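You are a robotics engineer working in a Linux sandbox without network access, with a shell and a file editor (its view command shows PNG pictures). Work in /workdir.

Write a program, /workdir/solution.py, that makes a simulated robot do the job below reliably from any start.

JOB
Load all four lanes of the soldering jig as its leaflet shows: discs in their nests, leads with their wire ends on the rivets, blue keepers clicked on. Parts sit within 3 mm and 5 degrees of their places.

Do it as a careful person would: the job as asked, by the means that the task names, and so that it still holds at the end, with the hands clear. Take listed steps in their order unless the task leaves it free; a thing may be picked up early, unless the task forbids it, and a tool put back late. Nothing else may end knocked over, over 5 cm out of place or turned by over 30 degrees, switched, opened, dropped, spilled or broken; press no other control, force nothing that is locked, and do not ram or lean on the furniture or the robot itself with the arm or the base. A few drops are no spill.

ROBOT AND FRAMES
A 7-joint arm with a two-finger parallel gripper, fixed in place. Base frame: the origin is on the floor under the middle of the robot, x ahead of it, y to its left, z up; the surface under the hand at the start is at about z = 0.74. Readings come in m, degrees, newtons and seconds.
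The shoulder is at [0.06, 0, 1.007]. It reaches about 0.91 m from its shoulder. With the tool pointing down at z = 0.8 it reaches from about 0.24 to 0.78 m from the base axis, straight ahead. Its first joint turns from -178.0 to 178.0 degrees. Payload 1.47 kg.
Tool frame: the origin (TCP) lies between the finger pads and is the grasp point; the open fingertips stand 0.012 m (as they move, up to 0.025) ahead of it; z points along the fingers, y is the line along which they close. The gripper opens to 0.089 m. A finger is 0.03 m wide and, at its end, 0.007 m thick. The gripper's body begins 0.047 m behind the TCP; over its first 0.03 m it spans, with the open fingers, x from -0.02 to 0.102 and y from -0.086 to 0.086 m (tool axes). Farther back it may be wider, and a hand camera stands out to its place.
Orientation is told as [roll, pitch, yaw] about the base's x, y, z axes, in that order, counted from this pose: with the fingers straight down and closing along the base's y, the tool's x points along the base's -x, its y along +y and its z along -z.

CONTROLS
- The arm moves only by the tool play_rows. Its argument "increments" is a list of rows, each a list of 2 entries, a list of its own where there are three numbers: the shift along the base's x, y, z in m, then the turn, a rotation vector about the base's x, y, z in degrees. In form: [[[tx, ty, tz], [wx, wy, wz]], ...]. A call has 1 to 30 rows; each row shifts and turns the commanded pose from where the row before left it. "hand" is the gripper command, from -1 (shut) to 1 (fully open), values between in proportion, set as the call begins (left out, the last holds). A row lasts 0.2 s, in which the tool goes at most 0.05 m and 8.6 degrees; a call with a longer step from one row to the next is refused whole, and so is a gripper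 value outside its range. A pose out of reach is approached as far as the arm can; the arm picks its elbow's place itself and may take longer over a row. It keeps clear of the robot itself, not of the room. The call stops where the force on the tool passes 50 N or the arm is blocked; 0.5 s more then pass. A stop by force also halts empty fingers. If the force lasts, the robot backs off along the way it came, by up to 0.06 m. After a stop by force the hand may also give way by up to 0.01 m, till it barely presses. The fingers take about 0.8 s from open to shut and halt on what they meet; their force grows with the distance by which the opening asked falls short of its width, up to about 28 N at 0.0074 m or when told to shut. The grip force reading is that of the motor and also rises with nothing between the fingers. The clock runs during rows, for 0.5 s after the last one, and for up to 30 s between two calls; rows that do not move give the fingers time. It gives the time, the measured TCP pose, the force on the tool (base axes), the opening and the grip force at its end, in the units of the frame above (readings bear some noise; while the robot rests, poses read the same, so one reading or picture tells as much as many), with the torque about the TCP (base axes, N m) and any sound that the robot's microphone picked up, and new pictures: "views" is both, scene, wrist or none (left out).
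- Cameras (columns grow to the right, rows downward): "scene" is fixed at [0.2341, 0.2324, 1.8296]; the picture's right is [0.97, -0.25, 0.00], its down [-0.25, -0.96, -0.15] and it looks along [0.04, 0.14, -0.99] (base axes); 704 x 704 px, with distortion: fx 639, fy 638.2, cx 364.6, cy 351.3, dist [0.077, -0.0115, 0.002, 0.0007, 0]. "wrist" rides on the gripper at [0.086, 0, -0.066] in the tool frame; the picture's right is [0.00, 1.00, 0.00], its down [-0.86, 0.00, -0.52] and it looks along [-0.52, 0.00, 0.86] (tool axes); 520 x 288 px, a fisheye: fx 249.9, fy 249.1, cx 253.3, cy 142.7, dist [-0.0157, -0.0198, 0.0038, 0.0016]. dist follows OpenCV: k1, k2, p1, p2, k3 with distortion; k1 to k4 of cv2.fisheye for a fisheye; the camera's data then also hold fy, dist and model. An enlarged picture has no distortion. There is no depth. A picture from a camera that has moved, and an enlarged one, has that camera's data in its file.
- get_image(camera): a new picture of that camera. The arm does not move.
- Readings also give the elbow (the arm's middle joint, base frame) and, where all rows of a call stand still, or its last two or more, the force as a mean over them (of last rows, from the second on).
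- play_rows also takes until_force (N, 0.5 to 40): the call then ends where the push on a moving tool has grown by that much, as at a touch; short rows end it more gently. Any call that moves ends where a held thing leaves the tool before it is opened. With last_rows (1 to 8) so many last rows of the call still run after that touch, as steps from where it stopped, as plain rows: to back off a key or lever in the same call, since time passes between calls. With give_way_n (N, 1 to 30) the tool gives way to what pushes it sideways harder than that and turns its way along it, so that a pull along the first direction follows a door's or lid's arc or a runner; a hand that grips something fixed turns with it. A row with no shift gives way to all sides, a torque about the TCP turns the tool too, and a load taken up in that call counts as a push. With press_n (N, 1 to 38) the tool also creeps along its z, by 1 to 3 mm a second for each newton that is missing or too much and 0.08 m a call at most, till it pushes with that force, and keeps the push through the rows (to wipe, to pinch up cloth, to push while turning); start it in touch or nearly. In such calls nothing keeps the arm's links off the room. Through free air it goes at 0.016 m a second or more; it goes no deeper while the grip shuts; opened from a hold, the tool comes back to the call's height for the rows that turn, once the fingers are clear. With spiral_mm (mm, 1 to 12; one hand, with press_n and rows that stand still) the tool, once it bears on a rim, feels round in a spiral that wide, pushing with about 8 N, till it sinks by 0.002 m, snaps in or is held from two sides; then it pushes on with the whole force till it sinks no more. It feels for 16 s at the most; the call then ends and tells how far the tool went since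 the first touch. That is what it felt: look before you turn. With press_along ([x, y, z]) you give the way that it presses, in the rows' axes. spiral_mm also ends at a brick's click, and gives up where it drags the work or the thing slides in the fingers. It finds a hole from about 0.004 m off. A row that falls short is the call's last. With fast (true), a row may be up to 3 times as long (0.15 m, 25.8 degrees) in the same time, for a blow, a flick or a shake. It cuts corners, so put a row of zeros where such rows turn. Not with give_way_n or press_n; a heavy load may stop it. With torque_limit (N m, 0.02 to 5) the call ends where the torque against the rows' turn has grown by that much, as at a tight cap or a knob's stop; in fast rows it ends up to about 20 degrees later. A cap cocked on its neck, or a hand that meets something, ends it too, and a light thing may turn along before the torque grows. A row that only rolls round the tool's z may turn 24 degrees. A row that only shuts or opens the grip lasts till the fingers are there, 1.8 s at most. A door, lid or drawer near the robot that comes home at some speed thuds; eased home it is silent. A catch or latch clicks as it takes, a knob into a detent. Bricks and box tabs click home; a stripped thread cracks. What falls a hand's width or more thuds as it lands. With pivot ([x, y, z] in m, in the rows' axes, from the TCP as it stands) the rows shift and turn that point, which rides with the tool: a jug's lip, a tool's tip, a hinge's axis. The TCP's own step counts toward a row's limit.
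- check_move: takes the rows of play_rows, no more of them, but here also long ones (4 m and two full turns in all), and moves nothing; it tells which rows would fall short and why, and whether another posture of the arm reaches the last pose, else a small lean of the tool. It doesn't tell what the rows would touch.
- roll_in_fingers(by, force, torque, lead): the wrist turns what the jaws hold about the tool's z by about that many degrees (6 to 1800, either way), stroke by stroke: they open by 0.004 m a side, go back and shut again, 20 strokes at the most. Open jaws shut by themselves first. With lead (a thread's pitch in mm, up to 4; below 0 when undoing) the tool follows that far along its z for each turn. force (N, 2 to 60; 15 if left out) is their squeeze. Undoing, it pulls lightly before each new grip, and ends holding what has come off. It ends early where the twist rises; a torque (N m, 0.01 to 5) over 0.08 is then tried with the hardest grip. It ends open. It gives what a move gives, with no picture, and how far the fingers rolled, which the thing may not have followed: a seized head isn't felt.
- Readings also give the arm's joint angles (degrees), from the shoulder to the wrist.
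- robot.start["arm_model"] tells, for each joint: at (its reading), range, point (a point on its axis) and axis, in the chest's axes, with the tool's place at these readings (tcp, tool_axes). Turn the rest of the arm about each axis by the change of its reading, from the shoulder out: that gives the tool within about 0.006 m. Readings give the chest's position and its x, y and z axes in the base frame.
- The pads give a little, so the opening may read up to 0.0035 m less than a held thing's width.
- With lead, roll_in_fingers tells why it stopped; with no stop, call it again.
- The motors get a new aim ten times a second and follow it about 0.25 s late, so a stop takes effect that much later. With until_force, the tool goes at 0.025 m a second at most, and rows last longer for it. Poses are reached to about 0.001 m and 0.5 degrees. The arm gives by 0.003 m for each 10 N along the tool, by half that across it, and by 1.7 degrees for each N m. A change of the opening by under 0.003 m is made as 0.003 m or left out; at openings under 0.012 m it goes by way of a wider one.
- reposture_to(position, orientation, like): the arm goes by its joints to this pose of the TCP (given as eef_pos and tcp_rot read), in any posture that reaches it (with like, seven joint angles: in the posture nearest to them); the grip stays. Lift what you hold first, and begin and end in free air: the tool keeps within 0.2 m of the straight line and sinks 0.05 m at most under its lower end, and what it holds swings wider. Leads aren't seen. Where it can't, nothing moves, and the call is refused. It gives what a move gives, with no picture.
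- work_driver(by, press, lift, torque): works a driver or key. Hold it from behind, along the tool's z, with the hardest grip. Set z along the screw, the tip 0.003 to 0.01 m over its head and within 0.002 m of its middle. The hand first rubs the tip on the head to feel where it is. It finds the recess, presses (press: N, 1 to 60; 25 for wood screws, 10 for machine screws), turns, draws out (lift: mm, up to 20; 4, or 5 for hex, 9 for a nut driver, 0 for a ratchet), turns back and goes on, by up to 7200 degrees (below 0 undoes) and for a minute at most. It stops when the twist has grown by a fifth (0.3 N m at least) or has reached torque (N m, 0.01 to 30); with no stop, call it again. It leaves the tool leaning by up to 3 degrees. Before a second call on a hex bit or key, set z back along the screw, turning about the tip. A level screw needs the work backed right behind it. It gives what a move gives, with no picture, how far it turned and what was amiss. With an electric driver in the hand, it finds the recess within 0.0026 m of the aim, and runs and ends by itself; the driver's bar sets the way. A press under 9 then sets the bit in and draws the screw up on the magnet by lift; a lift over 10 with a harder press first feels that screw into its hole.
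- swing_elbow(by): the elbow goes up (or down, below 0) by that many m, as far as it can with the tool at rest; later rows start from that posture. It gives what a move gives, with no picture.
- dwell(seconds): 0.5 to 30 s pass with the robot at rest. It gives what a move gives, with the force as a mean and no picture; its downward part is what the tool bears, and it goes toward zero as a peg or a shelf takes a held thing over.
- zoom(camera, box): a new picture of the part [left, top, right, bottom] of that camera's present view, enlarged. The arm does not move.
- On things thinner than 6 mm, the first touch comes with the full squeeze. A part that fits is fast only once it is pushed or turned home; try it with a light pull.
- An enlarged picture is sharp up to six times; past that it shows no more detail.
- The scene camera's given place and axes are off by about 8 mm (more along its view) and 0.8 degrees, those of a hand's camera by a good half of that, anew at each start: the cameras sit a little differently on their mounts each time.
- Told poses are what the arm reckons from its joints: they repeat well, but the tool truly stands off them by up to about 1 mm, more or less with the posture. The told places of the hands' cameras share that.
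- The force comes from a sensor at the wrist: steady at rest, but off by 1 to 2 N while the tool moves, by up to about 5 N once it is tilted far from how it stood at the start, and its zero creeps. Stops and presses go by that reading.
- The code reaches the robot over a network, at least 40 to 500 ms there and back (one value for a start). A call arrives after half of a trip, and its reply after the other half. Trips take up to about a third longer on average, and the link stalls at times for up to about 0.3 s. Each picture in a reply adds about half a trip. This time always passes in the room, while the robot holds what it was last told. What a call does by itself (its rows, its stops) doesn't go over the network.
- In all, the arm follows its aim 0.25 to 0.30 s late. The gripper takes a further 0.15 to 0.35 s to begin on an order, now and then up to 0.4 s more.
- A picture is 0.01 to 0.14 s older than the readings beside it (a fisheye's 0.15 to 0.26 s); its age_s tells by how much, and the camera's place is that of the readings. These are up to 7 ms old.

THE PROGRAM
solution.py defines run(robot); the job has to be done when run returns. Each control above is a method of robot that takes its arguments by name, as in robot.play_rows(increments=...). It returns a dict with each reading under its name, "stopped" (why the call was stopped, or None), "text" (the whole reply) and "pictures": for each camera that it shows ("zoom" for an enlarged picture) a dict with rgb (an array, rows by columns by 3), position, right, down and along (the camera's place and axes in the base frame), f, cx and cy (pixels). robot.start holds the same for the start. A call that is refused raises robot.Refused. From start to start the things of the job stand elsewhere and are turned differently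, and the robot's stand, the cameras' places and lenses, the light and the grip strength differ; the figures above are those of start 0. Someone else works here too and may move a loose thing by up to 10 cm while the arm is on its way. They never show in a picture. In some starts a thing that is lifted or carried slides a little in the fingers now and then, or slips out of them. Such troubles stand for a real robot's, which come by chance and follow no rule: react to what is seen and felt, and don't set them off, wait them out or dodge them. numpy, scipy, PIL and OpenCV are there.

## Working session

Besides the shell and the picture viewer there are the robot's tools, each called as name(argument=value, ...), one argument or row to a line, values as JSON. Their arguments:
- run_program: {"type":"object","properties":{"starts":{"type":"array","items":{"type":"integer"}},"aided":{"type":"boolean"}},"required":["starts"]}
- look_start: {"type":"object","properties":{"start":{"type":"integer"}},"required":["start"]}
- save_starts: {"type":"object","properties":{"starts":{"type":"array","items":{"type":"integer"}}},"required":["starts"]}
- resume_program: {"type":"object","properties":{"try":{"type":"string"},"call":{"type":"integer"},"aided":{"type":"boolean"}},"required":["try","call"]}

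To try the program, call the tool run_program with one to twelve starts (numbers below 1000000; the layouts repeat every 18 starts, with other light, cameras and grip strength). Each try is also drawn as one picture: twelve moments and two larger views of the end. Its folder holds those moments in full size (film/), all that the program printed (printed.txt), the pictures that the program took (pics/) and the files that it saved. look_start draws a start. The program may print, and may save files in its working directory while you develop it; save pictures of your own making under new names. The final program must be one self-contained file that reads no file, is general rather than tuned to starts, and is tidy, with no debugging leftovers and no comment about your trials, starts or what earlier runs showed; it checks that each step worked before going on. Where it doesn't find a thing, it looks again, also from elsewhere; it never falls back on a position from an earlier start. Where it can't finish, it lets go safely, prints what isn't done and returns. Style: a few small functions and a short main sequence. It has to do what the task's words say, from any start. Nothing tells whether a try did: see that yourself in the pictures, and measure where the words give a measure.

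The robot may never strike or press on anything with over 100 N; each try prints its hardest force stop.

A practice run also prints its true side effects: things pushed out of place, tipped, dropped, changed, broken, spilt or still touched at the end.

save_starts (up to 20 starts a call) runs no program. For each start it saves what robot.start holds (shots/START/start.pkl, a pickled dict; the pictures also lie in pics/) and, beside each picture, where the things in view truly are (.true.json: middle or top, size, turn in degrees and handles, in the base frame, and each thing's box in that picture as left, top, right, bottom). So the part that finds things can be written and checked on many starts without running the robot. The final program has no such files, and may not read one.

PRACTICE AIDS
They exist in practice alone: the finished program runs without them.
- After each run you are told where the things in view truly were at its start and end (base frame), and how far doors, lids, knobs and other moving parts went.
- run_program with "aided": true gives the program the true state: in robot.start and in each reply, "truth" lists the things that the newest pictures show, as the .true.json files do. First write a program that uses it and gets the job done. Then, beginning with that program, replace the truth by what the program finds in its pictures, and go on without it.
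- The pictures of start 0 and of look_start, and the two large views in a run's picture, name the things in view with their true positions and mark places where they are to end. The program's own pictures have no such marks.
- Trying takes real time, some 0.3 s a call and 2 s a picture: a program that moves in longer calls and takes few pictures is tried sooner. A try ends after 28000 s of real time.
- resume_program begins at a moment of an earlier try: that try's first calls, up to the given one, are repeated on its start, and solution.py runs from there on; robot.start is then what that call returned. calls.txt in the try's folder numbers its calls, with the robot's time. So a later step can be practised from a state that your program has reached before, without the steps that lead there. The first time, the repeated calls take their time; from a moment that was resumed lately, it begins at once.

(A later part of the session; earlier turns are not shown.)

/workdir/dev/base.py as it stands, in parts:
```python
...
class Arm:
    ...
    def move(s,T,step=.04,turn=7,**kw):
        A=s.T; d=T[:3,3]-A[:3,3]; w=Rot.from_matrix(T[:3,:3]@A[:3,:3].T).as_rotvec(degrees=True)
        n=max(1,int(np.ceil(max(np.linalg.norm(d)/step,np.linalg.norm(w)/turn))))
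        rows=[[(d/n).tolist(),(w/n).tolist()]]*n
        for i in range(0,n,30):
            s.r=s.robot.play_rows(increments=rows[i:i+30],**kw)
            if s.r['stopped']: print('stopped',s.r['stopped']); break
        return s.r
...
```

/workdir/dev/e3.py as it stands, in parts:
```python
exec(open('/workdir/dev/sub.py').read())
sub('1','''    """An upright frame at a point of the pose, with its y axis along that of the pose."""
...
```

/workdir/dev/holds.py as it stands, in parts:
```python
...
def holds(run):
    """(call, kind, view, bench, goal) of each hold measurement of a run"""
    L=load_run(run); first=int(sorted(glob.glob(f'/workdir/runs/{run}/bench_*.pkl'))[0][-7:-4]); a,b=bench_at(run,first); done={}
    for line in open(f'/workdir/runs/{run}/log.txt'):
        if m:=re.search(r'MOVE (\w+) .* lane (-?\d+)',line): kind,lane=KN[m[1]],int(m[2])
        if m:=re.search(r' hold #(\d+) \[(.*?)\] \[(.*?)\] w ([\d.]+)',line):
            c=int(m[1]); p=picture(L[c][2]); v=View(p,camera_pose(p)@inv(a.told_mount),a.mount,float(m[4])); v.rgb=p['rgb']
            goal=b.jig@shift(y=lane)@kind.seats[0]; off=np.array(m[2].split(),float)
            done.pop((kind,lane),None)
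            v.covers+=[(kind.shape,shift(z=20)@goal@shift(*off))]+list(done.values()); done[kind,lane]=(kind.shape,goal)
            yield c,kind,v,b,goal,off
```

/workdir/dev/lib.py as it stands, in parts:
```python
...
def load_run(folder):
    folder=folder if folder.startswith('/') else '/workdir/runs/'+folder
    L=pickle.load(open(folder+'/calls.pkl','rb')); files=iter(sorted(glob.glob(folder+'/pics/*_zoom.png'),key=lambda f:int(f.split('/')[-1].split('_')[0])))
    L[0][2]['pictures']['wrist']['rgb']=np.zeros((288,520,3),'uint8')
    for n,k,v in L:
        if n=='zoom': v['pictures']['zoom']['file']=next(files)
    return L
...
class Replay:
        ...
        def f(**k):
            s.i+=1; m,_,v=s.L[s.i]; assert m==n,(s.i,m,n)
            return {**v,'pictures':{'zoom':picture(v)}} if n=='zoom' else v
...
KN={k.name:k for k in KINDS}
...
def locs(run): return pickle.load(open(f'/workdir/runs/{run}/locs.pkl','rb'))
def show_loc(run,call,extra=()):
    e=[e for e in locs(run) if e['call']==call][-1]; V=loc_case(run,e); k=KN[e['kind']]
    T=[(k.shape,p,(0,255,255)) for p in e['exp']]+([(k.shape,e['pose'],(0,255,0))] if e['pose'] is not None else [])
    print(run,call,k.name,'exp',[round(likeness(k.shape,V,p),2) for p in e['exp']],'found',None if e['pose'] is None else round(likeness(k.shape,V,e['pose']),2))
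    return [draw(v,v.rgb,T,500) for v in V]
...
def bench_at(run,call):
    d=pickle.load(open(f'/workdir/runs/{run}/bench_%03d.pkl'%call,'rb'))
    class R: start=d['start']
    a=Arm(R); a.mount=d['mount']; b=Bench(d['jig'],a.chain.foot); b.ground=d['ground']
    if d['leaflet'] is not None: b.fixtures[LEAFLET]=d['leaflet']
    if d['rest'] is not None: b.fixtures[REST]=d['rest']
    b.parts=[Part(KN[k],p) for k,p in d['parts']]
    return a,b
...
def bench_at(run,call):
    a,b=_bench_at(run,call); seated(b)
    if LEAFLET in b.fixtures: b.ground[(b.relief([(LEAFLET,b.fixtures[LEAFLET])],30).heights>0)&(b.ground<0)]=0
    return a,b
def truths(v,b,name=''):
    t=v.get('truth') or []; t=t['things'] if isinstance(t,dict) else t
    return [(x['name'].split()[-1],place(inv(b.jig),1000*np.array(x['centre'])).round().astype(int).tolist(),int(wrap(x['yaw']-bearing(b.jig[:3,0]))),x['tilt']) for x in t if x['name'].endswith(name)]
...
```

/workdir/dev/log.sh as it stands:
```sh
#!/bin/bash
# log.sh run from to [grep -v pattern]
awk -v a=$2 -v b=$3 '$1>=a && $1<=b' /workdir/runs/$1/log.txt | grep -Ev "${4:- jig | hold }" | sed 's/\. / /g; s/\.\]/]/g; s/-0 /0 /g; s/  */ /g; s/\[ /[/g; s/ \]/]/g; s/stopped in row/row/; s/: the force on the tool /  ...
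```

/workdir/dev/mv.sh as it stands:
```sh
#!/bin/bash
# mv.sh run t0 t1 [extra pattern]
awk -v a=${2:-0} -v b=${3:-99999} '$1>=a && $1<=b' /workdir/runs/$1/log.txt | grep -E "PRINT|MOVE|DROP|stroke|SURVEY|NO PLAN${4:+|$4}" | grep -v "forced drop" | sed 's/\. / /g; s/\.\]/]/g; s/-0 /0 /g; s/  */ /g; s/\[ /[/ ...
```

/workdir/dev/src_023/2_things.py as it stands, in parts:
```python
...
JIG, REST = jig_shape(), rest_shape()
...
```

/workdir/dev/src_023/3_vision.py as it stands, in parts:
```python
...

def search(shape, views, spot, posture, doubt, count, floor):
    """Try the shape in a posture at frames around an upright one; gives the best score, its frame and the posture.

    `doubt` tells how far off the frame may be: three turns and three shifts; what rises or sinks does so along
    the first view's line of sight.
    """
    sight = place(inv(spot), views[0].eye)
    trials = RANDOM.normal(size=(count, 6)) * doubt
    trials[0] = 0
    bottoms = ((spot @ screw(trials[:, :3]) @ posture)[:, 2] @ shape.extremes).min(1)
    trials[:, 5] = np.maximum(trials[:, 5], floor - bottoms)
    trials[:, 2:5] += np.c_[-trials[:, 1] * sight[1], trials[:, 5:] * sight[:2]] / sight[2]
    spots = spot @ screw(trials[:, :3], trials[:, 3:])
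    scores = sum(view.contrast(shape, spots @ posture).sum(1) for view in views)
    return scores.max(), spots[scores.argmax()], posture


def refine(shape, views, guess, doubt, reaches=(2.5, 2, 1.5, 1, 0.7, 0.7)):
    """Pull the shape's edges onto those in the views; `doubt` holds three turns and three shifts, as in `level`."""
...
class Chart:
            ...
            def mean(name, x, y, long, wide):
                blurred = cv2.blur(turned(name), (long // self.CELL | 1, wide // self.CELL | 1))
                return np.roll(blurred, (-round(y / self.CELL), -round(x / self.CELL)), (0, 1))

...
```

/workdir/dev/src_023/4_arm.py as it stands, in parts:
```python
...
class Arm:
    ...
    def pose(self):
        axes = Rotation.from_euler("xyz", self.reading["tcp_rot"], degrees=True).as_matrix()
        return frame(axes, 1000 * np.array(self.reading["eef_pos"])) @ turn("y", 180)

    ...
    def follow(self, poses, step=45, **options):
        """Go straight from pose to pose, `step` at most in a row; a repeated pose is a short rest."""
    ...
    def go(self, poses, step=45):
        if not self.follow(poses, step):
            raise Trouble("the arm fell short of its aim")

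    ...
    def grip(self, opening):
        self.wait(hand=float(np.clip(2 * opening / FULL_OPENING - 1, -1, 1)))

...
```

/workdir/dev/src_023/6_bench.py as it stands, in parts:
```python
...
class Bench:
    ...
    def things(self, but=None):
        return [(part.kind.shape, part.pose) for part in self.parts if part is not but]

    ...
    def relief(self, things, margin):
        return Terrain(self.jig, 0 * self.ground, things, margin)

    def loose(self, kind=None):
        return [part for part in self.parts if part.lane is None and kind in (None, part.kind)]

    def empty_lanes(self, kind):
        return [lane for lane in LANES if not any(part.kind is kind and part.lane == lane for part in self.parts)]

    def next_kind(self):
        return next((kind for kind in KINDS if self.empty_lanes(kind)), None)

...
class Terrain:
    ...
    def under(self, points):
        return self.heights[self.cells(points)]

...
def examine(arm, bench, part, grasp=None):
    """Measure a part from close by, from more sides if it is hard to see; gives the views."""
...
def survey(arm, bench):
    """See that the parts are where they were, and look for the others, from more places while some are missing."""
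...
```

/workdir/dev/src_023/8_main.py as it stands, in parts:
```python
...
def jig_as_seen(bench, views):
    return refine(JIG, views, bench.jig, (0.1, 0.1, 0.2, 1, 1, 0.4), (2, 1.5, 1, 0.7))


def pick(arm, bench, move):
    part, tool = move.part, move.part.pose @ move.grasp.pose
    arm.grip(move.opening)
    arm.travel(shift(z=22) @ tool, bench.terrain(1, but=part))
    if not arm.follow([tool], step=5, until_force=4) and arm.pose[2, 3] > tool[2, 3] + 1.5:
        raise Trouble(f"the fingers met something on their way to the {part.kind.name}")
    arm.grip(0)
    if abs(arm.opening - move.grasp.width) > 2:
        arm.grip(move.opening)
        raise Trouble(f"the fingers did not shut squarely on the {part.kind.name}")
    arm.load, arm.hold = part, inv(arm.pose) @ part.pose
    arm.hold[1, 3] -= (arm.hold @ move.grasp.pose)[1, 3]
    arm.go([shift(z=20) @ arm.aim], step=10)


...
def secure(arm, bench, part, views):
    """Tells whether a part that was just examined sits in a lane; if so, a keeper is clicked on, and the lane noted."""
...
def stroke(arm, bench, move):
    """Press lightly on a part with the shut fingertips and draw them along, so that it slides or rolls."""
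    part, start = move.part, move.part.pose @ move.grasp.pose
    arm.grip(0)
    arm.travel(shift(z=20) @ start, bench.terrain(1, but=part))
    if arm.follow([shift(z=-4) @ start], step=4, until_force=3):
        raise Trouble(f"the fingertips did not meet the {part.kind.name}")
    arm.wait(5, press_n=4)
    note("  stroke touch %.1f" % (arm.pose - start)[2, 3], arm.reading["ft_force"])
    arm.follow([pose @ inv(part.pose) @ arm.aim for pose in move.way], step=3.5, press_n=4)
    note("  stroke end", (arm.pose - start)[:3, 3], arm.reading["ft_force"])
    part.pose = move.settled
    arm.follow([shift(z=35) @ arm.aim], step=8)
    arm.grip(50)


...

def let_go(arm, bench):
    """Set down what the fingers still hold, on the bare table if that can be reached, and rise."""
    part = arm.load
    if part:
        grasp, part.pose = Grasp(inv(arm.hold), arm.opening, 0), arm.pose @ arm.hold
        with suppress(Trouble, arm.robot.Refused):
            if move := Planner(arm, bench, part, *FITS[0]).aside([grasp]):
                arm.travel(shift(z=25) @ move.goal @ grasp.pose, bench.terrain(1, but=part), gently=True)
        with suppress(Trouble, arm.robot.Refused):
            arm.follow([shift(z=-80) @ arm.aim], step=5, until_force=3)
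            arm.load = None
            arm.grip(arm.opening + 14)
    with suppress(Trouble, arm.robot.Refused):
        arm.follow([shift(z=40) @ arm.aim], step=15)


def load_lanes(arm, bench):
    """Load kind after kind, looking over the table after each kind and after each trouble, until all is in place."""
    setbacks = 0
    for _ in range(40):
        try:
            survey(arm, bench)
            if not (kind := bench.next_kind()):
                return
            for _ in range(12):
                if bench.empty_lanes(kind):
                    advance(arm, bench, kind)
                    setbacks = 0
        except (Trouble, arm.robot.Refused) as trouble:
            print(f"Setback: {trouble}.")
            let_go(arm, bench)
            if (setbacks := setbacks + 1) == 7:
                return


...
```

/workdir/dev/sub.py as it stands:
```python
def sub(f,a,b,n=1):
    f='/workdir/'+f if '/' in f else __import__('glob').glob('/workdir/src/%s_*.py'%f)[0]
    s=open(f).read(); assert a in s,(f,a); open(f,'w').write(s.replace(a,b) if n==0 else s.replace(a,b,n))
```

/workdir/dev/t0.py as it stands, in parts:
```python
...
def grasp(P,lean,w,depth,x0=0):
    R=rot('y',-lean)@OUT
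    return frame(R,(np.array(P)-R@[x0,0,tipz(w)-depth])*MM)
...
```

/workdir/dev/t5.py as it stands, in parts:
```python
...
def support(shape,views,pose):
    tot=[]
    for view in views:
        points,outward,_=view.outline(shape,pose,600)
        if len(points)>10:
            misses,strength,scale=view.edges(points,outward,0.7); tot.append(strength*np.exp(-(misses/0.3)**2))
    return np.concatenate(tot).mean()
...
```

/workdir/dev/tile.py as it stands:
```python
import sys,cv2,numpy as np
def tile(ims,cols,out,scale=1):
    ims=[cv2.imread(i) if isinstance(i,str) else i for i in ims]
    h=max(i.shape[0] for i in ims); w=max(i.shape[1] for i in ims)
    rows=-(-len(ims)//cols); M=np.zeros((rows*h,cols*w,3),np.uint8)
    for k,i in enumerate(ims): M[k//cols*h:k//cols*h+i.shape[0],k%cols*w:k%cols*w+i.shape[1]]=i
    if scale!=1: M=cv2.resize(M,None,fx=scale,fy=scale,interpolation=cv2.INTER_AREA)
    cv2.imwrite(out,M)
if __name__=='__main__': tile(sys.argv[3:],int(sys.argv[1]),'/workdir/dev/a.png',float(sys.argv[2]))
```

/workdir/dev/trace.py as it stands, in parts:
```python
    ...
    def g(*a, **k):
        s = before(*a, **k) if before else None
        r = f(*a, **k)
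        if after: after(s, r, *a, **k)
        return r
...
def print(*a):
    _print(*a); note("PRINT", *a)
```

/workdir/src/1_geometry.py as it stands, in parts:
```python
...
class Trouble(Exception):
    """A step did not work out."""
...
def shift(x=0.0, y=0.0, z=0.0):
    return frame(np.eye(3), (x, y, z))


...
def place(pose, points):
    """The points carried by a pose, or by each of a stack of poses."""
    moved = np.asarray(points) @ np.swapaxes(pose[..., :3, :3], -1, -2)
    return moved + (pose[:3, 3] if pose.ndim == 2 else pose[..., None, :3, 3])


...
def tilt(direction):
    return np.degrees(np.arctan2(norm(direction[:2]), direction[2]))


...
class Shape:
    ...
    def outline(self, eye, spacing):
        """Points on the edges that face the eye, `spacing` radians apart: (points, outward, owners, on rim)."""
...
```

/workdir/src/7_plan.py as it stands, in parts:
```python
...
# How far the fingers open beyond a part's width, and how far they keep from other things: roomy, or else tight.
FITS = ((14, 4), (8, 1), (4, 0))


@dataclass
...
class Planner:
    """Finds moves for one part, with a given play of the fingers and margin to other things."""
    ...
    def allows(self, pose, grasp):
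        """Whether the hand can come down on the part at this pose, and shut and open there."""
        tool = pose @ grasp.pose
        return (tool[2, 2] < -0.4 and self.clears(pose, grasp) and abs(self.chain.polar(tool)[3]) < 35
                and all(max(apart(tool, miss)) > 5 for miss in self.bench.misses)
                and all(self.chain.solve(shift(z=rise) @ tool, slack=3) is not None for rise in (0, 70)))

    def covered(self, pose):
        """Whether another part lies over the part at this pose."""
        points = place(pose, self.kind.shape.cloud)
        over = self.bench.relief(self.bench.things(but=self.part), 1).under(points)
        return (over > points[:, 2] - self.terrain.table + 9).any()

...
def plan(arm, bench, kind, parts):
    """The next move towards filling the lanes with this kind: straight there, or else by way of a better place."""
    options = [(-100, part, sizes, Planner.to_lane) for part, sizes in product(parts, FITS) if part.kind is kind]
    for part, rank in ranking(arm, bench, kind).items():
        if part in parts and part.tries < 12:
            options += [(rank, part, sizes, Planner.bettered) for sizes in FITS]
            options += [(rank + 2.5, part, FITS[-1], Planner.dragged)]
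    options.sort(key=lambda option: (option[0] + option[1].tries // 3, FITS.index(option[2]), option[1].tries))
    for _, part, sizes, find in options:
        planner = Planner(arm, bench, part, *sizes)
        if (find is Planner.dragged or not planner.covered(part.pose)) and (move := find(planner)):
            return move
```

```bash
cd /workdir; export OMP_NUM_THREADS=1 OPENBLAS_NUM_THREADS=1; dev/mv.sh 024_start109 0 900 "examine|call" | grep -v "like 0.[89]" | head -60; dev/mv.sh 024_start113 880 1340 "examine" | tail -22
```

```text
 35.5 SURVEY #23 llllkkkkdddd
 55.4 MOVE disc c0.0 o14 lane 78 t0>0 from [64 -150 0] to [85 77]
 77.0 FORCED DROP disc [100 -27 85]
 89.2 SURVEY #49 llllkkkkdddd
 105.1 MOVE disc c0.0 o14 lane 78 t0>0 from [-161 -282 0] to [85 77]
 138.3 examine #75 disc [-0.2 0.3 -0.3] [0.2 -0.3 -0.3] tilt 0 like 0.79
 148.7 MOVE disc c0.0 o14 lane 26 t0>0 from [-153 -174 0] to [85 25]
 181.1 examine #102 disc [0 -0.4 0.4] [0.4 -0.8 0.7] tilt 0 like 0.79
 190.0 examine #108 disc [6.2 -1.8 14.7] [-40.8 -127.2 -14.6] tilt 132 like 0.61
 190.0 MOVE disc c10.5 o0 lane None t132>132 from [86 -51 24] to [35 -54]
 215.9 call 113  {'until_force': 3} stopped in row 6: the force on the tool [0.5679, 0.4859, 0.7955] [0.3, 0.3, 0.8] None
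 217.8 stroke touch -0.3 [-0.8, -0.9, 4.3]
 221.9 stroke end [-15.3 -22.6 -20.8] [0.8, 0.0, 1.7]
 240.5 examine #124 disc [4.4 4 19.8] [53 66.5 34] tilt 51 like 0.25
 259.3 examine #130 disc [-5.1 23 17.2] [-34.5 16.3 -34.7] tilt 61 like 0.41
 259.3 !! the disc is not where it seemed to be.
 308.7 SURVEY #146 llllkkkkdDDd
 322.6 MOVE disc c2.6 o14 lane None t0>0 from [148 -277 0] to [1 -157]
 339.6 call 159  {} stopped in row 14: the held thing left t [0.704, 0.3874, 0.8398] [-0.8, -0.4, -0.2] None
 339.6 !! the disc slipped out of the fingers.
 353.4 SURVEY #169 llllkkkkDDdd
 373.2 MOVE disc c6.4 o8 lane None t0>0 from [172 -194 0] to [-115 -213]
 386.7 !! the fingers did not shut squarely on the disc.
 406.0 SURVEY #196 llllkkkkDDdd
 423.4 examine #203 disc [-1.4 -2.3 0] [0 0 -0.6] tilt 0 like 0.77
 423.4 MOVE disc c5.2 o14 lane None t0>0 from [168 -219 0] to [-109 -195]
 438.6 !! the fingers did not shut squarely on the disc.
 455.2 SURVEY #221 llllkkkDDdkd
 480.6 MOVE disc c11.7 o0 lane None t133>133 from [88 -51 21] to [42 -56]
 496.2 call 231  {'until_force': 3} stopped in row 6: the force on the tool [0.5644, 0.4906, 0.7941] [0.1, 0.4, 0.5] None
 498.1 stroke touch 1.5 [0.7, -0.1, 3.1]
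 503.9 stroke end [-30.3 -10.9 -17.7] [1.9, 1.3, 4.3]
 517.7 MOVE disc c0.7 o14 lane -26 t0>0 from [151 -225 0] to [84 -26]
 573.4 examine #269 disc [37.5 13.9 3.1] [-131.8 -16.3 115.4] tilt 127 like 0.22
 597.6 examine #275 disc [7.4 -6.7 -10] [-136.2 -41.3 7.8] tilt 66 like 0.22
 597.6 !! the disc is not where it seemed to be.
 652.7 SURVEY #291 llllkkkDDkDd
 672.7 MOVE disc c14.0 o0 lane None t134>134 from [90 -50 23] to [138 -57]
 688.7 call 301  {'until_force': 3} stopped in row 6: the force on the tool [0.5805, 0.4918, 0.7947] [0.6, 0.2, 0.5] None
 690.6 stroke touch 0.2 [0.3, -1.8, 4.1]
 699.0 stroke end [15.1 40.1 -1] [-0.5, -0.8, 0.2]
 712.9 examine #314 disc [4.9 -6 17.7] [44.1 27.1 -20] tilt 103 like 0.37
 740.1 examine #321 disc [0 5.7 7] [7.1 6.6 -10.6] tilt 96 like 0.44
 740.1 !! the disc is not where it seemed to be.
 791.2 examine #337 disc [3.4 0.1 0] [0 0 -1.3] tilt 0 like 0.31
 809.4 examine #343 disc [-7.7 0.5 16.1] [135.8 9.3 57.6] tilt 124 like 0.39
 840.7 examine #350 disc [-9.1 -7.3 23.1] [-159.4 2.5 -78.7] tilt 127 like 0.77
 840.7 SURVEY #350 llllkkkDDkDd
 861.1 MOVE disc c14.7 o0 lane None t128>128 from [103 -49 23] to [145 -55]
 874.6 call 361  {'until_force': 3} stopped in row 6: the force on the tool [0.5709, 0.5069, 0.7938] [-1.3, -0.7, 1.0] None
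 876.5 stroke touch 0.6 [-2.9, -1.1, 3.7]
 883.0 stroke end [38.5 25 -10.7] [-0.8, 0.0, 0.7]
 898.8 examine #373 disc [-9.4 -14 -2.9] [55.8 -31 -104.2] tilt 173 like 0.25
1198.0 examine #695 keeper [0 -10.6 1.6] [-15.5 0 0] tilt 90 like 0.70
1198.0 MOVE keeper c-23.7 o0 lane None t90>90 from [24 -42 16] to [26 -52]
1212.9 stroke touch 0.8 [0.7, -0.7, 3.4]
1214.3 stroke end [1.4 -7.8 0.8] [0.3, 0.3, 2.0]
1217.3 MOVE keeper c3.0 o8 lane None t90>89 from [26 -52 16] to [88 -152]
1229.3 examine #710 keeper [0 -8.2 -0.3] [-8.4 0 0] tilt 90 like 0.63
1229.3 MOVE keeper c-23.0 o0 lane None t90>90 from [25 -44 16] to [25 -51]
1252.4 stroke touch 0.5 [-0.3, -0.8, 4.3]
1253.4 stroke end [0.5 -5.1 0.7] [0.9, 0.0, 4.7]
1256.6 MOVE keeper c3.3 o4 lane None t90>89 from [25 -51 16] to [95 -169]
1264.2 examine #725 keeper [0 -4.9 1.1] [-8.7 0 0] tilt 90 like 0.67
1264.2 MOVE keeper c-23.7 o0 lane None t90>90 from [26 -46 16] to [23 -52]
1288.7 stroke touch 0.8 [0.0, -0.7, 3.4]
1289.9 stroke end [-2.8 -4 0.8] [1.0, 1.6, 4.4]
1292.9 MOVE keeper c3.0 o4 lane None t90>89 from [23 -52 16] to [91 -154]
1304.6 examine #740 keeper [0 -5.5 2.1] [-3.9 0 0] tilt 90 like 0.72
1304.6 MOVE keeper c-25.7 o0 lane None t90>90 from [25 -46 16] to [25 -51]
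1317.2 stroke touch 0.8 [-0.1, -1.0, 3.3]
1318.3 stroke end [0.4 -4.4 0.6] [-0.5, 0.6, 6.6]
1321.5 MOVE keeper c3.0 o4 lane None t90>89 from [25 -51 16] to [84 -136]
1329.9 examine #755 keeper [0 -3.7 0.9] [-0.5 0 0] tilt 90 like 0.61
1329.9 MOVE keeper c-26.3 o0 lane None t90>90 from [26 -47 16] to [24 -51]
```

```bash
cd /workdir; export OMP_NUM_THREADS=1 OPENBLAS_NUM_THREADS=1; dev/mv.sh 024_start113 930 1200 "examine" | cut -c1-100 | head -24; cat > dev/t1.py <<'E'
exec(open('/workdir/dev/lib.py').read())
ims=[]
run='024_start109'; a,b=bench_at(run,24); L=load_run(run)
for c in (108,124,373): ims+=show_loc(run,c)[:1]; print([t for t in truths(L[c][2],b,'disc') if t[3]>20])
run='024_start113'; a,b=bench_at(run,24); L=load_run(run)
for c in (695,755): ims+=show_loc(run,c)[:2]; print([t for t in truths(L[c][2],b,'keeper') if t[3]>20])
tile(ims[:6],3,'/workdir/dev/a.png',0.75)
E
python3 dev/t1.py
```

```text
 935.8 examine #576 keeper [0 0.5 0.4] [-0.5 0 0] tilt 90 like 0.66
 935.8 MOVE keeper c-24.0 o0 lane None t90>90 from [38 -32 16] to [24 -52]
 956.5 stroke touch 0.8 [-0.6, -0.9, 5.8]
 960.8 stroke end [-5.3 -10.7 0.8] [-0.3, -0.6, 3.6]
 964.0 MOVE keeper c3.0 o4 lane None t90>89 from [24 -52 16] to [84 -136]
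 973.6 examine #591 keeper [8.2 -11.9 10.1] [82 -65.5 -85.1] tilt 174 like 0.67
 973.6 MOVE keeper c-15.0 o0 lane None t174>174 from [33 -39 25] to [35 -52]
 998.4 stroke touch -1.1 [-1.0, -1.9, 4.2]
1002.8 stroke end [5.9 -4.9 -1.4] [-0.4, -1.1, 4.2]
1006.0 MOVE keeper c4.5 o8 lane None t174>180 from [35 -52 25] to [85 -144]
1013.0 examine #606 keeper [6.1 -15.1 8.6] [-78.7 68.3 81.3] tilt 90 like 0.62
1013.0 MOVE keeper c-25.7 o0 lane None t90>90 from [41 -37 16] to [26 -53]
1039.2 stroke touch 0.8 [0.0, -1.2, 4.4]
1043.8 stroke end [-5.9 -7.2 0.7] [-0.3, -2.1, 5.4]
1047.0 MOVE keeper c3.0 o8 lane None t90>89 from [26 -53 16] to [88 -152]
1056.0 examine #621 keeper [0 4.3 4.8] [0 -139.5 113.8] tilt 89 like 0.36
1074.3 examine #627 keeper [0 -10.5 20.1] [0 -180 -1.7] tilt 90 like 0.73
1074.3 MOVE keeper c-26.3 o0 lane None t90>90 from [35 -35 16] to [24 -53]
1086.5 stroke touch 0.5 [0.5, -0.3, 3.8]
1090.1 stroke end [-4.7 -9.7 0.8] [0.7, -0.3, 1.1]
1093.4 MOVE keeper c3.0 o4 lane None t90>89 from [24 -53 16] to [84 -136]
1102.0 examine #642 keeper [0 -18 5.3] [-54.6 0 0] tilt 90 like 0.74
1102.0 MOVE keeper c-20.7 o0 lane None t90>90 from [28 -34 16] to [25 -52]
1113.2 stroke touch 0.6 [0.8, 0.0, 2.1]
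024_start109 108 disc exp [np.float32(0.12)] found 0.61
[('disc', [89, -60, 19], 93, 133)]
024_start109 124 disc exp [np.float32(0.08)] found 0.25
[('disc', [90, -59, 19], 93, 133)]
024_start109 373 disc exp [np.float32(0.01)] found 0.25
[('disc', [100, -56, 20], 56, 128)]
024_start113 695 keeper exp [np.float32(0.15)] found 0.7
[('keeper', [35, -46, 17], -98, 90)]
024_start113 755 keeper exp [np.float32(0.3)] found 0.61
[('keeper', [37, -50, 17], -90, 90)]
```

View /workdir/dev/a.png

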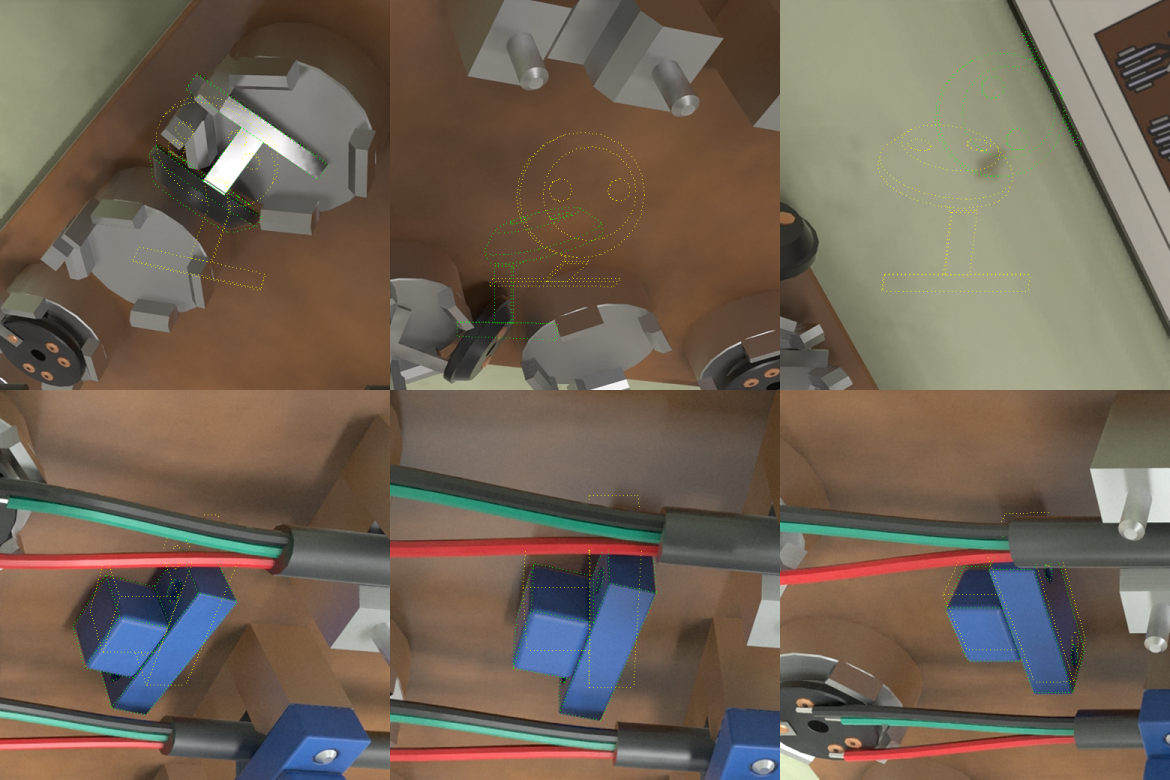

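```bash
cd /workdir; export OMP_NUM_THREADS=1 OPENBLAS_NUM_THREADS=1; dev/mv.sh 024_start109 900 2300 "examine|call" | grep -v "until_force" | sed -E 's/\[[^]]*\] \[[^]]*\] tilt/t/' | cut -c1-90 | head -50; grep -E "call.*(force on|blocked)" runs/024_start109/log.txt | grep -v until_force | cut -c1-170; sed -n '/^def fingers/,/^HAND/p;/^def fingertip/,/^$/p' src/2_things.py; grep -n "^HAND" -A4 src/2_things.py
```

```text
 920.2 examine #379 disc t 177 like 0.25
 920.2 !! the disc is not where it seemed to be.
 956.4 SURVEY #389 llllkkkDDkDd
 980.4 examine #395 disc t 127 like 0.74
 980.4 MOVE disc c12.0 o0 lane None t127>127 from [104 -49 23] to [145 -56]
1001.2 stroke touch 0.2 [-1.0, -2.0, 4.4]
1006.9 stroke end [22.8 37.7 -14.4] [-0.8, -1.0, 0.5]
1021.5 examine #411 disc t 99 like 0.33
1044.9 examine #417 disc t 75 like 0.46
1044.9 !! the disc is not where it seemed to be.
1080.2 SURVEY #427 llllkkkDDkDd
1101.6 examine #433 disc t 127 like 0.85
1101.6 MOVE disc c14.0 o0 lane None t127>127 from [103 -49 23] to [138 -50]
1121.5 stroke touch 0.5 [-1.3, -1.1, 3.5]
1128.4 stroke end [39 27 -25.3] [0.1, 0.0, 1.8]
1141.1 examine #448 disc t 0 like 0.25
1160.6 examine #454 disc t 0 like 0.21
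1160.6 !! the disc is not where it seemed to be.
1212.2 examine #471 disc t 0 like 0.45
1234.5 examine #478 disc t 127 like 0.72
1234.5 SURVEY #478 llllkkkDDkDd
1254.7 examine #484 disc t 127 like 0.74
1254.7 MOVE disc c13.3 o0 lane None t127>127 from [102 -49 23] to [136 -55]
1269.1 stroke touch 0.6 [-0.9, -0.7, 4.3]
1275.4 stroke end [43.5 28.4 -19.7] [1.3, 0.9, 0.2]
1294.1 examine #501 disc t 171 like 0.26
1313.4 examine #508 disc t 172 like 0.23
1313.4 !! the disc is not where it seemed to be.
1365.4 examine #524 disc t 104 like 0.37
1387.6 examine #530 disc t 105 like 0.42
1420.7 examine #537 disc t 87 like 0.32
1440.0 examine #544 disc t 86 like 0.30
1470.2 examine #550 disc t 37 like 0.40
1488.9 examine #556 disc t 67 like 0.36
1535.0 examine #566 disc t 127 like 0.81
1535.0 SURVEY #566 llllkkkDDkDd
1549.2 examine #572 disc t 127 like 0.72
1549.2 MOVE disc c14.0 o0 lane None t127>127 from [101 -50 22] to [137 -55]
1563.7 stroke touch 0.6 [-0.9, -1.0, 3.5]
1570.2 stroke end [39.6 28.6 -23.8] [1.2, 0.8, 0.2]
1592.3 examine #590 disc t 23 like 0.24
1611.8 examine #596 disc t 24 like 0.21
1611.8 !! the disc is not where it seemed to be.
1667.0 examine #613 disc t 126 like 0.71
1667.0 SURVEY #613 llllkkkDDkDd
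1696.5 examine #620 disc t 126 like 0.74
1696.5 MOVE disc c16.5 o0 lane None t126>126 from [103 -50 23] to [146 -58]
1714.5 stroke touch 0.1 [1.5, -0.5, 2.8]
1721.2 stroke end [9.8 48.1 -4.3] [0.6, -0.2, 0.1]
1734.7 examine #636 disc t 179 like 0.26
2733.0   call 942 play_rows {'press_n': 4} stopped in row 9: the force on the tool  [0.5829, 0.5115, 0.7973] [0.5, 0.1, 1.1] None
def fingertip(opening):
    """How far the fingertips stand ahead of the TCP."""
    return np.sqrt(55 ** 2 - (opening / 2 - 9) ** 2) - 30

def fingers(opening):
    half, tip = opening / 2, fingertip(opening)
    links = np.vstack([box((-15, 15), (half + 2, half + 17), (tip - 37,)),
                       box((-18, 18), (5, 56 + 0.35 * opening), (-50,))])
    return Shape((PLAIN, mirrored(box((-15, 15), (half, half + 7), (tip - 40, tip)), links,
                                  box((-7.5, 7.5), (half + 7, half + 13), (tip - 40, tip - 12)))), grain=4)


# The gripper's body, the box on its back, the camera and the wrist, all a little oversize.
HAND = Shape((PLAIN, [box((-39, 39), (-56, 56), (-150, -45)), box((-60, -33), (-30, 30), (-132, -84)),
83:HAND = Shape((PLAIN, [box((-39, 39), (-56, 56), (-150, -45)), box((-60, -33), (-30, 30), (-132, -84)),
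84-                      box((39, 115), (-25, 25), (-115, -53)), drum(0, 0, [(52, -150), (52, -300)], 12)]), grain=10)
85-JIG, REST = jig_shape(), rest_shape()
86-COLUMN = Shape((PLAIN, [drum(0, 0, [(95, 0), (95, 350)])]), grain=3)
87-# The leaflet is a tent, here with room to spare; its origin is the middle of its front foot, x away from the reader.
```

```bash
cd /workdir; export OMP_NUM_THREADS=1 OPENBLAS_NUM_THREADS=1; ls runs/024_start113/bench* runs/024_start109/bench* | xargs -n1 basename | head -20 | tr '\n' ' '; cat > dev/t6.py <<'E'
exec(open('/workdir/dev/lib.py').read())
for run,bc,name,calls in (('024_start113',None,'keeper',(576,591,606,627,642,695,710,725,740,755)),('024_start109',292,'disc',(108,350,395,433))):
    bc=bc or max(c for c in (int(f[-7:-4]) for f in glob.glob(f'/workdir/runs/{run}/bench_*')) if c<780)
    a,b=bench_at(run,bc); k=KN[name]; p=[q for q in b.loose(k) if abs((inv(b.jig)@q.pose)[1,3])<100][0]
    for c in calls:
        p.pose=[e for e in locs(run) if e['call']==c][-1]['pose']; out=[]
        for sizes in ((4,0),(3,0),(4,-1),(3,-1)):
            P=Planner(a,b,p,*sizes); G=[g for g in k.grasps if P.allows(p.pose,g)]
            out.append('%d%s'%(len(G),sorted({int(g.width) for g in G})))
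        print(run,c,place(inv(b.jig)@p.pose,k.heart).round(),int(tilt(p.pose[:3,2])),'covered' if P.covered(p.pose) else '',*out)
E
python3 dev/t6.py
```

```text
bench_024.pkl bench_050.pkl bench_1059.pkl bench_1214.pkl bench_1257.pkl bench_1300.pkl bench_1339.pkl bench_1377.pkl bench_1414.pkl bench_1452.pkl bench_147.pkl bench_1489.pkl bench_1527.pkl bench_1564.pkl bench_1610.pkl bench_170.pkl bench_1704.pkl bench_1843.pkl bench_197.pkl bench_2017.pkl 024_start113 576 [ 37. -41.  17.] 90 covered 0[] 0[] 0[] 0[]
024_start113 591 [ 33. -40.  17.] 174 covered 0[] 0[] 0[] 0[]
024_start113 606 [ 40. -45.  17.] 90  0[] 0[] 0[] 0[]
024_start113 627 [ 38. -43.  17.] 90 covered 0[] 0[] 0[] 0[]
024_start113 642 [ 34. -41.  17.] 90 covered 0[] 0[] 0[] 0[]
024_start113 695 [ 33. -43.  17.] 90 covered 2[20] 4[20] 7[20] 10[20]
024_start113 710 [ 34. -45.  17.] 90 covered 5[20] 5[20] 12[20] 15[20]
024_start113 725 [ 34. -47.  17.] 90 covered 4[20] 4[20] 18[20] 20[20]
024_start113 740 [ 34. -47.  17.] 90 covered 5[20] 4[20] 17[20] 17[20]
024_start113 755 [ 35. -48.  17.] 90 covered 6[20] 6[20] 17[20] 20[20]
024_start109 108 [ 87. -55.  22.] 132  0[] 0[] 2[25] 2[25]
024_start109 350 [102. -52.  21.] 127  0[] 0[] 0[] 0[]
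024_start109 395 [103. -52.  21.] 127  0[] 0[] 0[] 0[]
024_start109 433 [102. -52.  21.] 127  0[] 0[] 0[] 0[]xargs: basename: terminated by signal 13
```

```bash
cd /workdir; dev/log.sh 024_start115 818 990 " jig | stock | steady" | head -32
```

```text
 824.4 call 481  {uf4} row 4 F [0.4707, -0.071, 0.8211] [0.2, 0.9, 0.9]
 824.4 touch -0.3 [0.2, 0.9, 0.9]
 826.6 call 482  {'press_n': 32} None [0.4713, -0.0709, 0.8196] [-14.1, 4.5, 32.8] snap
 826.6 press -1.8 [-14.1, 4.5, 32.8]
 827.9 MOVE keeper c5.1 o14 lane None t90>0 pick [383 -2 -15 171] put [525 0 -47 0] from [-91 -197 6] to [63 -215]
 836.5 examine #489 keeper [0 1.3 -1.2] [-0.7 0 0] tilt 89 like 0.65
 836.5 MOVE keeper c5.1 o14 lane None t89>0 pick [385 -2 -15 171] put [525 0 -47 0] from [-89 -197 6] to [33 -263]
 848.2 PRINT Setback: there is no free way for the arm.
 861.0 SURVEY #500 LLLKKkDDDDLK
 861.0 MOVE keeper c4.8 o14 lane None t89>0 pick [391 -2 -15 171] put [521 0 -47 0] from [-89 -197 6] to [33 -263]
 875.1 examine #506 keeper [0 0.2 -0.6] [0.7 0 0] tilt 89 like 0.65
 875.1 MOVE keeper c4.8 o14 lane None t89>0 pick [391 -2 -15 171] put [521 0 -47 0] from [-88 -197 6] to [22 -279]
 887.4 PRINT Setback: there is no free way for the arm.
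 900.4 SURVEY #517 LLLKKkDDDDLK
 900.4 MOVE keeper c1.2 o14 lane None t89>89 pick [375 0 0 -9] put [521 0 0 0] from [-88 -197 6] to [50 -252]
 915.1 examine #523 keeper [0 -0.5 0.9] [-0.4 0 0] tilt 89 like 0.60
 915.1 MOVE keeper c1.2 o14 lane None t89>89 pick [374 0 0 -9] put [521 0 0 0] from [-89 -197 6] to [50 -252]
 935.5 picked w 16.1 [0 0 -0.2] [0.1 -0.1 0]
 942.6 call 532  {uf3} row 8 F [0.4972, -0.2841, 0.7666] [-0.2, 0.8, 0.5]
 945.2 MOVE keeper c3.6 o14 lane None t89>0 pick [531 0 -60 0] put [556 0 8 0] from [50 -252 6] to [22 -279]
 953.4 examine #542 keeper [0 -0.5 0.1] [0.3 0 0] tilt 90 like 0.85
 953.4 MOVE keeper c3.6 o14 lane None t90>0 pick [531 0 -60 0] put [556 0 8 0] from [50 -252 6] to [33 -263]
 963.8 picked w 36.0 [-0.3 0 0.4] [0 0 0.1]
 975.5 FORCED DROP keeper [46 -273 112]
 975.5 PRINT Setback: forced drop of a keeper.
 986.7 SURVEY #562 LLLKKDDDDLKk
 986.7 MOVE keeper c0.0 o14 lane None t90>0 pick [589 0 0 14] put [532 0 -62 0] from [58 -267 6] to [33 -263]
```

```bash
cd /workdir; export OMP_NUM_THREADS=1 OPENBLAS_NUM_THREADS=1; python3 - <<'E'
exec(open('/workdir/dev/sub.py').read())
sub('3','''def search(shape,''','''def support(shape, views, pose):
    """How much of the shape's outline lies right on edges in the views."""
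    outlines = [(view, *view.outline(shape, pose, 600)[:2]) for view in views]
    edges = [view.edges(points, outward, 0.7) for view, points, outward in outlines if len(points) > 10]
    return sum(np.mean(strength * np.exp(-(misses / 0.3) ** 2)) for misses, strength, _ in edges)


def search(shape,''')
sub('8','''    return refine(JIG, views, bench.jig, (0.1, 0.1, 0.2, 1, 1, 0.4), (2, 1.5, 1, 0.7))
''','''    """The jig's pose as close views show it; since both err alike, a part in these views is measured against this."""
    poses = [refine(JIG, views, bench.jig @ shift(y=side), (0.1, 0.1, 0.2, 1, 1, 0.4), (2, 1.5, 1, 0.7))
             for side in (0, 1.8, -1.8)]
    return max(poses, key=lambda pose: support(JIG, views, pose))
''')
sub('8','''    if abs(arm.opening - move.grasp.width) > 2:
        arm.grip(move.opening)
        raise Trouble(f"the fingers did not shut squarely on the {part.kind.name}")
    arm.load, arm.hold = part, inv(arm.pose) @ part.pose
    arm.hold[1, 3] -= (arm.hold @ move.grasp.pose)[1, 3]
    arm.go([shift(z=20) @ arm.aim], step=10)
''','''    hold = inv(arm.pose) @ part.pose
    if abs(arm.opening - move.grasp.width) > 2 or not arm.follow([shift(z=20) @ arm.aim], step=5, until_force=12):
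        arm.grip(move.opening)
        raise Trouble(f"the {part.kind.name} could not be lifted cleanly")
    arm.load, arm.hold = part, shift(y=-(hold @ move.grasp.pose)[1, 3]) @ hold
''')
sub('8','''    arm.follow([pose @ inv(part.pose) @ arm.aim for pose in move.way], step=3.5, press_n=4)
''','''    hand, height = inv(part.pose) @ arm.aim, arm.pose[2, 3]
    for pose in move.way:
        arm.follow([pose @ hand], step=3.5, press_n=4)
        if arm.pose[2, 3] < height - 5 or norm(arm.reading["ft_force"]) > 15:
            raise Trouble(f"the {part.kind.name} did not follow the fingertips")
''')
sub('8','''def load_lanes(arm, bench):
    """Load kind after kind, looking over the table after each kind and after each trouble, until all is in place."""
    setbacks = 0
    for _ in range(40):
        try:
            survey(arm, bench)
            if not (kind := bench.next_kind()):
''','''def inspect(arm, bench):
    """See from close by that nothing which could be knocked out of its seat has been."""
    for part in [part for part in bench.parts if part.lane and part.kind is not KEEPER]:
        if part.kind is DISC or part.lane in bench.empty_lanes(KEEPER):
            part.lane = None
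            for part.tries in range(2):
                if part.lane is None:
                    secure(arm, bench, part, examine(arm, bench, part))
            if part.lane is None:
                raise Trouble(f"a {part.kind.name} has been knocked out of its place")


def load_lanes(arm, bench):
    """Load kind after kind, looking over the table after each kind and after each trouble, until all is in place."""
    kind, setbacks, troubled = DISC, 0, False
    for _ in range(40):
        try:
            survey(arm, bench)
            if troubled and not bench.empty_lanes(kind):
                inspect(arm, bench)
                troubled = False
            if not (kind := bench.next_kind()):
''')
sub('8','''            let_go(arm, bench)
            if (setbacks := setbacks + 1) == 7:
''','''            let_go(arm, bench)
            setbacks, troubled = setbacks + 1, True
            if setbacks == 8:
''')
sub('7','''        over = self.bench.relief(self.bench.things(but=self.part), 1).under(points)''','''        over = self.bench.relief(self.bench.things(but=self.part), 0).under(points)''')
sub('7','''            options += [(rank + 2.5, part, FITS[-1], Planner.dragged)]
    options.sort(key=lambda option: (option[0] + option[1].tries // 3, FITS.index(option[2]), option[1].tries))
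    for _, part, sizes, find in options:
        planner = Planner(arm, bench, part, *sizes)
        if (find is Planner.dragged or not planner.covered(part.pose)) and (move := find(planner)):
''','''            options += [(rank + 2.2, part, GRAZING, Planner.bettered), (rank + 2.5, part, FITS[-1], Planner.dragged)]
    options.sort(key=lambda option: (option[0] + option[1].tries // 3, -option[2][0], option[1].tries))
    for _, part, sizes, find in options:
        planner = Planner(arm, bench, part, *sizes)
        if (find is Planner.dragged or part.tries > 3 or not planner.covered(part.pose)) and (move := find(planner)):
''')
sub('7','''FITS = ((14, 4), (8, 1), (4, 0))
''','''FITS = ((14, 4), (8, 1), (4, 0))
GRAZING = (4, -1)  # for a part that cannot be had otherwise
''')
E
python3 dev/t6.py | cut -c1-70 | head -10; python3 dev/r11.py disc lead keeper > /tmp/r11.txt; grep -c . /tmp/r11.txt; grep -E "FAIL|drag" /tmp/r11.txt | cut -c1-150
```

```text
024_start113 576 [ 37. -41.  17.] 90 covered 0[] 0[] 0[] 0[]
024_start113 591 [ 33. -40.  17.] 174 covered 0[] 0[] 0[] 0[]
024_start113 606 [ 40. -45.  17.] 90  0[] 0[] 0[] 0[]
024_start113 627 [ 38. -43.  17.] 90 covered 0[] 0[] 0[] 0[]
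024_start113 642 [ 34. -41.  17.] 90 covered 0[] 0[] 0[] 0[]
024_start113 695 [ 33. -43.  17.] 90 covered 2[20] 4[20] 7[20] 10[20]
024_start113 710 [ 34. -45.  17.] 90 covered 5[20] 5[20] 12[20] 15[20]
024_start113 725 [ 34. -47.  17.] 90 covered 4[20] 4[20] 18[20] 20[20]
024_start113 740 [ 34. -47.  17.] 90 covered 5[20] 4[20] 17[20] 17[20]
024_start113 755 [ 35. -48.  17.] 90 covered 6[20] 6[20] 17[20] 20[20]
71
disc 2 t154 [24 62 17] 8s: drag16/0 c-6.0 w0 o0 pick [0 0] put [0 0] t154 lift10 | aside c4.8 w25 o8 pick [-33   8] put [-35 -33] t0 lift6 | LANE c0.0
lead 1 t156 [-107   14   31] 1s: aside c3.0 w9 o14 pick [4 4] put [6 1] t178 lift-0 | drag48/0 c0.0 w0 o0 pick [0 0] put [0 0] t1 lift0 | LANE c0.1
lead 6 t172 [-31  61  34] 1s: aside c3.0 w9 o14 pick [-32 -19] put [ -2 -37] t178 lift0 | drag48/0 c0.0 w0 o0 pick [0 0] put [0 0] t1 lift0 | LANE c0.
lead 9 t176 [-97 -53  22] 1s: aside c3.0 w9 o14 pick [12  0] put [10 -6] t178 lift0 | drag48/0 c0.0 w0 o0 pick [0 0] put [0 0] t1 lift0 | LANE c0.1
lead 10 t173 [-50 -97  20] 1s: aside c3.0 w9 o14 pick [13  4] put [ -4 -13] t178 lift0 | drag48/0 c0.0 w0 o0 pick [0 0] put [0 0] t1 lift0 | LANE c0.1
lead 17 t179 [-66 -63  35] 1s: aside c3.0 w9 o14 pick [13 -1] put [13  1] t178 lift0 | drag48/0 c0.0 w0 o0 pick [0 0] put [0 0] t1 lift0 | LANE c0.1
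lead 18 t170 [ -65 -107   29] 1s: aside c3.0 w9 o14 pick [26  6] put [25 -9] t178 lift0 | drag47/0 c0.0 w0 o0 pick [0 0] put [0 0] t1 lift0 | LANE c0.
lead 21 t171 [ -95 -146   26] 1s: aside c3.0 w9 o14 pick [ -8 -21] put [ -8 -21] t178 lift0 | drag47/0 c0.0 w0 o0 pick [0 0] put [0 0] t1 lift0 | LANE
keeper 0 t90 [-59  47  18] 4s: drag6/18 c-25.3 w0 o0 pick [0 0] put [0 0] t88 lift11 | aside c4.5 w35 o8 pick [ 2 -2] put [  0 -62] t0 lift3 | LANE c0
keeper 1 t90 [-144   91   18] 11s: drag67/0 c-14.0 w0 o0 pick [0 0] put [0 0] t90 lift11 | aside c0.0 w15 o14 pick [0 0] put [  0 -62] t0 lift0 | LANE
keeper 2 t90 [ 35 -92  18] 9s: drag52/0 c-20.7 w0 o0 pick [0 0] put [0 0] t89 lift11 | aside c0.0 w15 o14 pick [ 1 -1] put [  0 -62] t0 lift0 | LANE c
keeper 3 t0 [ 29 -20  18] 3s: drag23/113 c-1.6 w0 o0 pick [0 0] put [0 0] t1 lift10 | aside c3.0 w15 o8 pick [-1  0] put [0 0] t0 lift0 | LANE c0.0
keeper 4 t0 [-66  32  18] 4s: drag20/84 c2.3 w0 o0 pick [0 0] put [0 0] t0 lift10 | aside c3.0 w15 o14 pick [-1  0] put [0 0] t0 lift0 | LANE c0.0
keeper 5 t90 [-64  95  16] 10s: drag60/23 c-20.7 w0 o0 pick [0 0] put [0 0] t89 lift10 | aside c0.7 w15 o14 pick [ 0 -1] put [  0 -62] t0 lift0 | LANE
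keeper 8 t90 [-25 -43  17] 3s: drag42/119 c-24.3 w0 o0 pick [0 0] put [0 0] t90 lift10 | aside c4.5 w35 o8 pick [0 0] put [  0 -62] t0 lift2 | LANE c0
keeper 9 t0 [ 77 -52  18] 4s: drag37/0 c-16.3 w0 o0 pick [0 0] put [0 0] t0 lift10 | aside c3.0 w15 o8 pick [1 0] put [0 0] t0 lift0 | LANE c0.0
keeper 12 t90 [-52 -56  16] 3s: drag20/107 c-25.7 w0 o0 pick [0 0] put [0 0] t89 lift9 | aside c4.5 w35 o8 pick [0 1] put [  0 -62] t0 lift3 | LANE c0
keeper 15 t130 [172  96  13] 4s: drag51/12 c14.8 w0 o0 pick [0 0] put [0 0] t129 lift-1 | aside c3.0 w13 o14 pick [-18  -9] put [  0 -30] t180 lift0 |
keeper 16 t90 [40 18 17] 3s: drag24/113 c-1.2 w0 o0 pick [0 0] put [0 0] t90 lift10 | aside c3.0 w20 o4 pick [0 0] put [0 0] t89 lift0 | aside c5.1 w3
keeper 17 t72 [ 84 -50  28] 4s: drag57/90 c-1.0 w0 o0 pick [0 0] put [0 0] t72 lift10 | aside c3.3 w20 o8 pick [-17 -11] put [  1 -13] t89 lift0 | asi
keeper 18 t90 [-135  -43   16] 3s: drag9/6 c-24.0 w0 o0 pick [0 0] put [0 0] t89 lift10 | aside c3.3 w35 o8 pick [1 0] put [  0 -62] t0 lift3 | LANE c
keeper 20 t116 [-207  -54   24] 3s: drag12/0 c-1.7 w0 o0 pick [0 0] put [0 0] t116 lift10 | aside c3.9 w35 o4 pick [-22  29] put [  0 -15] t89 lift0 |
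```

```bash
cd /workdir; export OMP_NUM_THREADS=1 OPENBLAS_NUM_THREADS=1; cat > dev/t7.py <<'E'
exec(open('/workdir/dev/lib.py').read())
for run in [r.split('/')[-1] for r in sorted(glob.glob('/workdir/runs/%s_start*'%sys.argv[1]))]:
    if run=='024_start109': continue
    lines=open(f'/workdir/runs/{run}/log.txt').read().split('\n')
    for i,l in enumerate(lines):
        if 'stroke touch' in l:
            mv=next(x for x in lines[i::-1] if 'MOVE' in x); m=re.search(r'MOVE (\w+).* t(\d+)>(\d+).*from \[(.*?)\] to \[(.*?)\]',mv)
            a,b=np.array(m[4].split(),float),np.array(m[5].split(),float)
            end=next((x for x in lines[i:i+3] if 'stroke end' in x),'')
            nx=next((x for x in lines[i:] if 'examine' in x and m[1] in x),''); 
            print(run[4:],m[1],'t'+m[2],a.astype(int),'plan',(b-a[:2]).astype(int),'tool',re.sub(' +',' ',end[end.find('['):end.find(']')+1]),'err',re.sub(r'\. | +',' ',nx[nx.find('['):]))
E
python3 dev/t7.py '02[1-4]' | cut -c1-150 | grep -v start113
```

```text
Traceback (most recent call last):
  File "/workdir/dev/t7.py", line 7, in <module>
    mv=next(x for x in lines[i::-1] if 'MOVE' in x); m=re.search(r'MOVE (\w+).* t(\d+)>(\d+).*from \[(.*?)\] to \[(.*?)\]',mv)
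StopIteration
```

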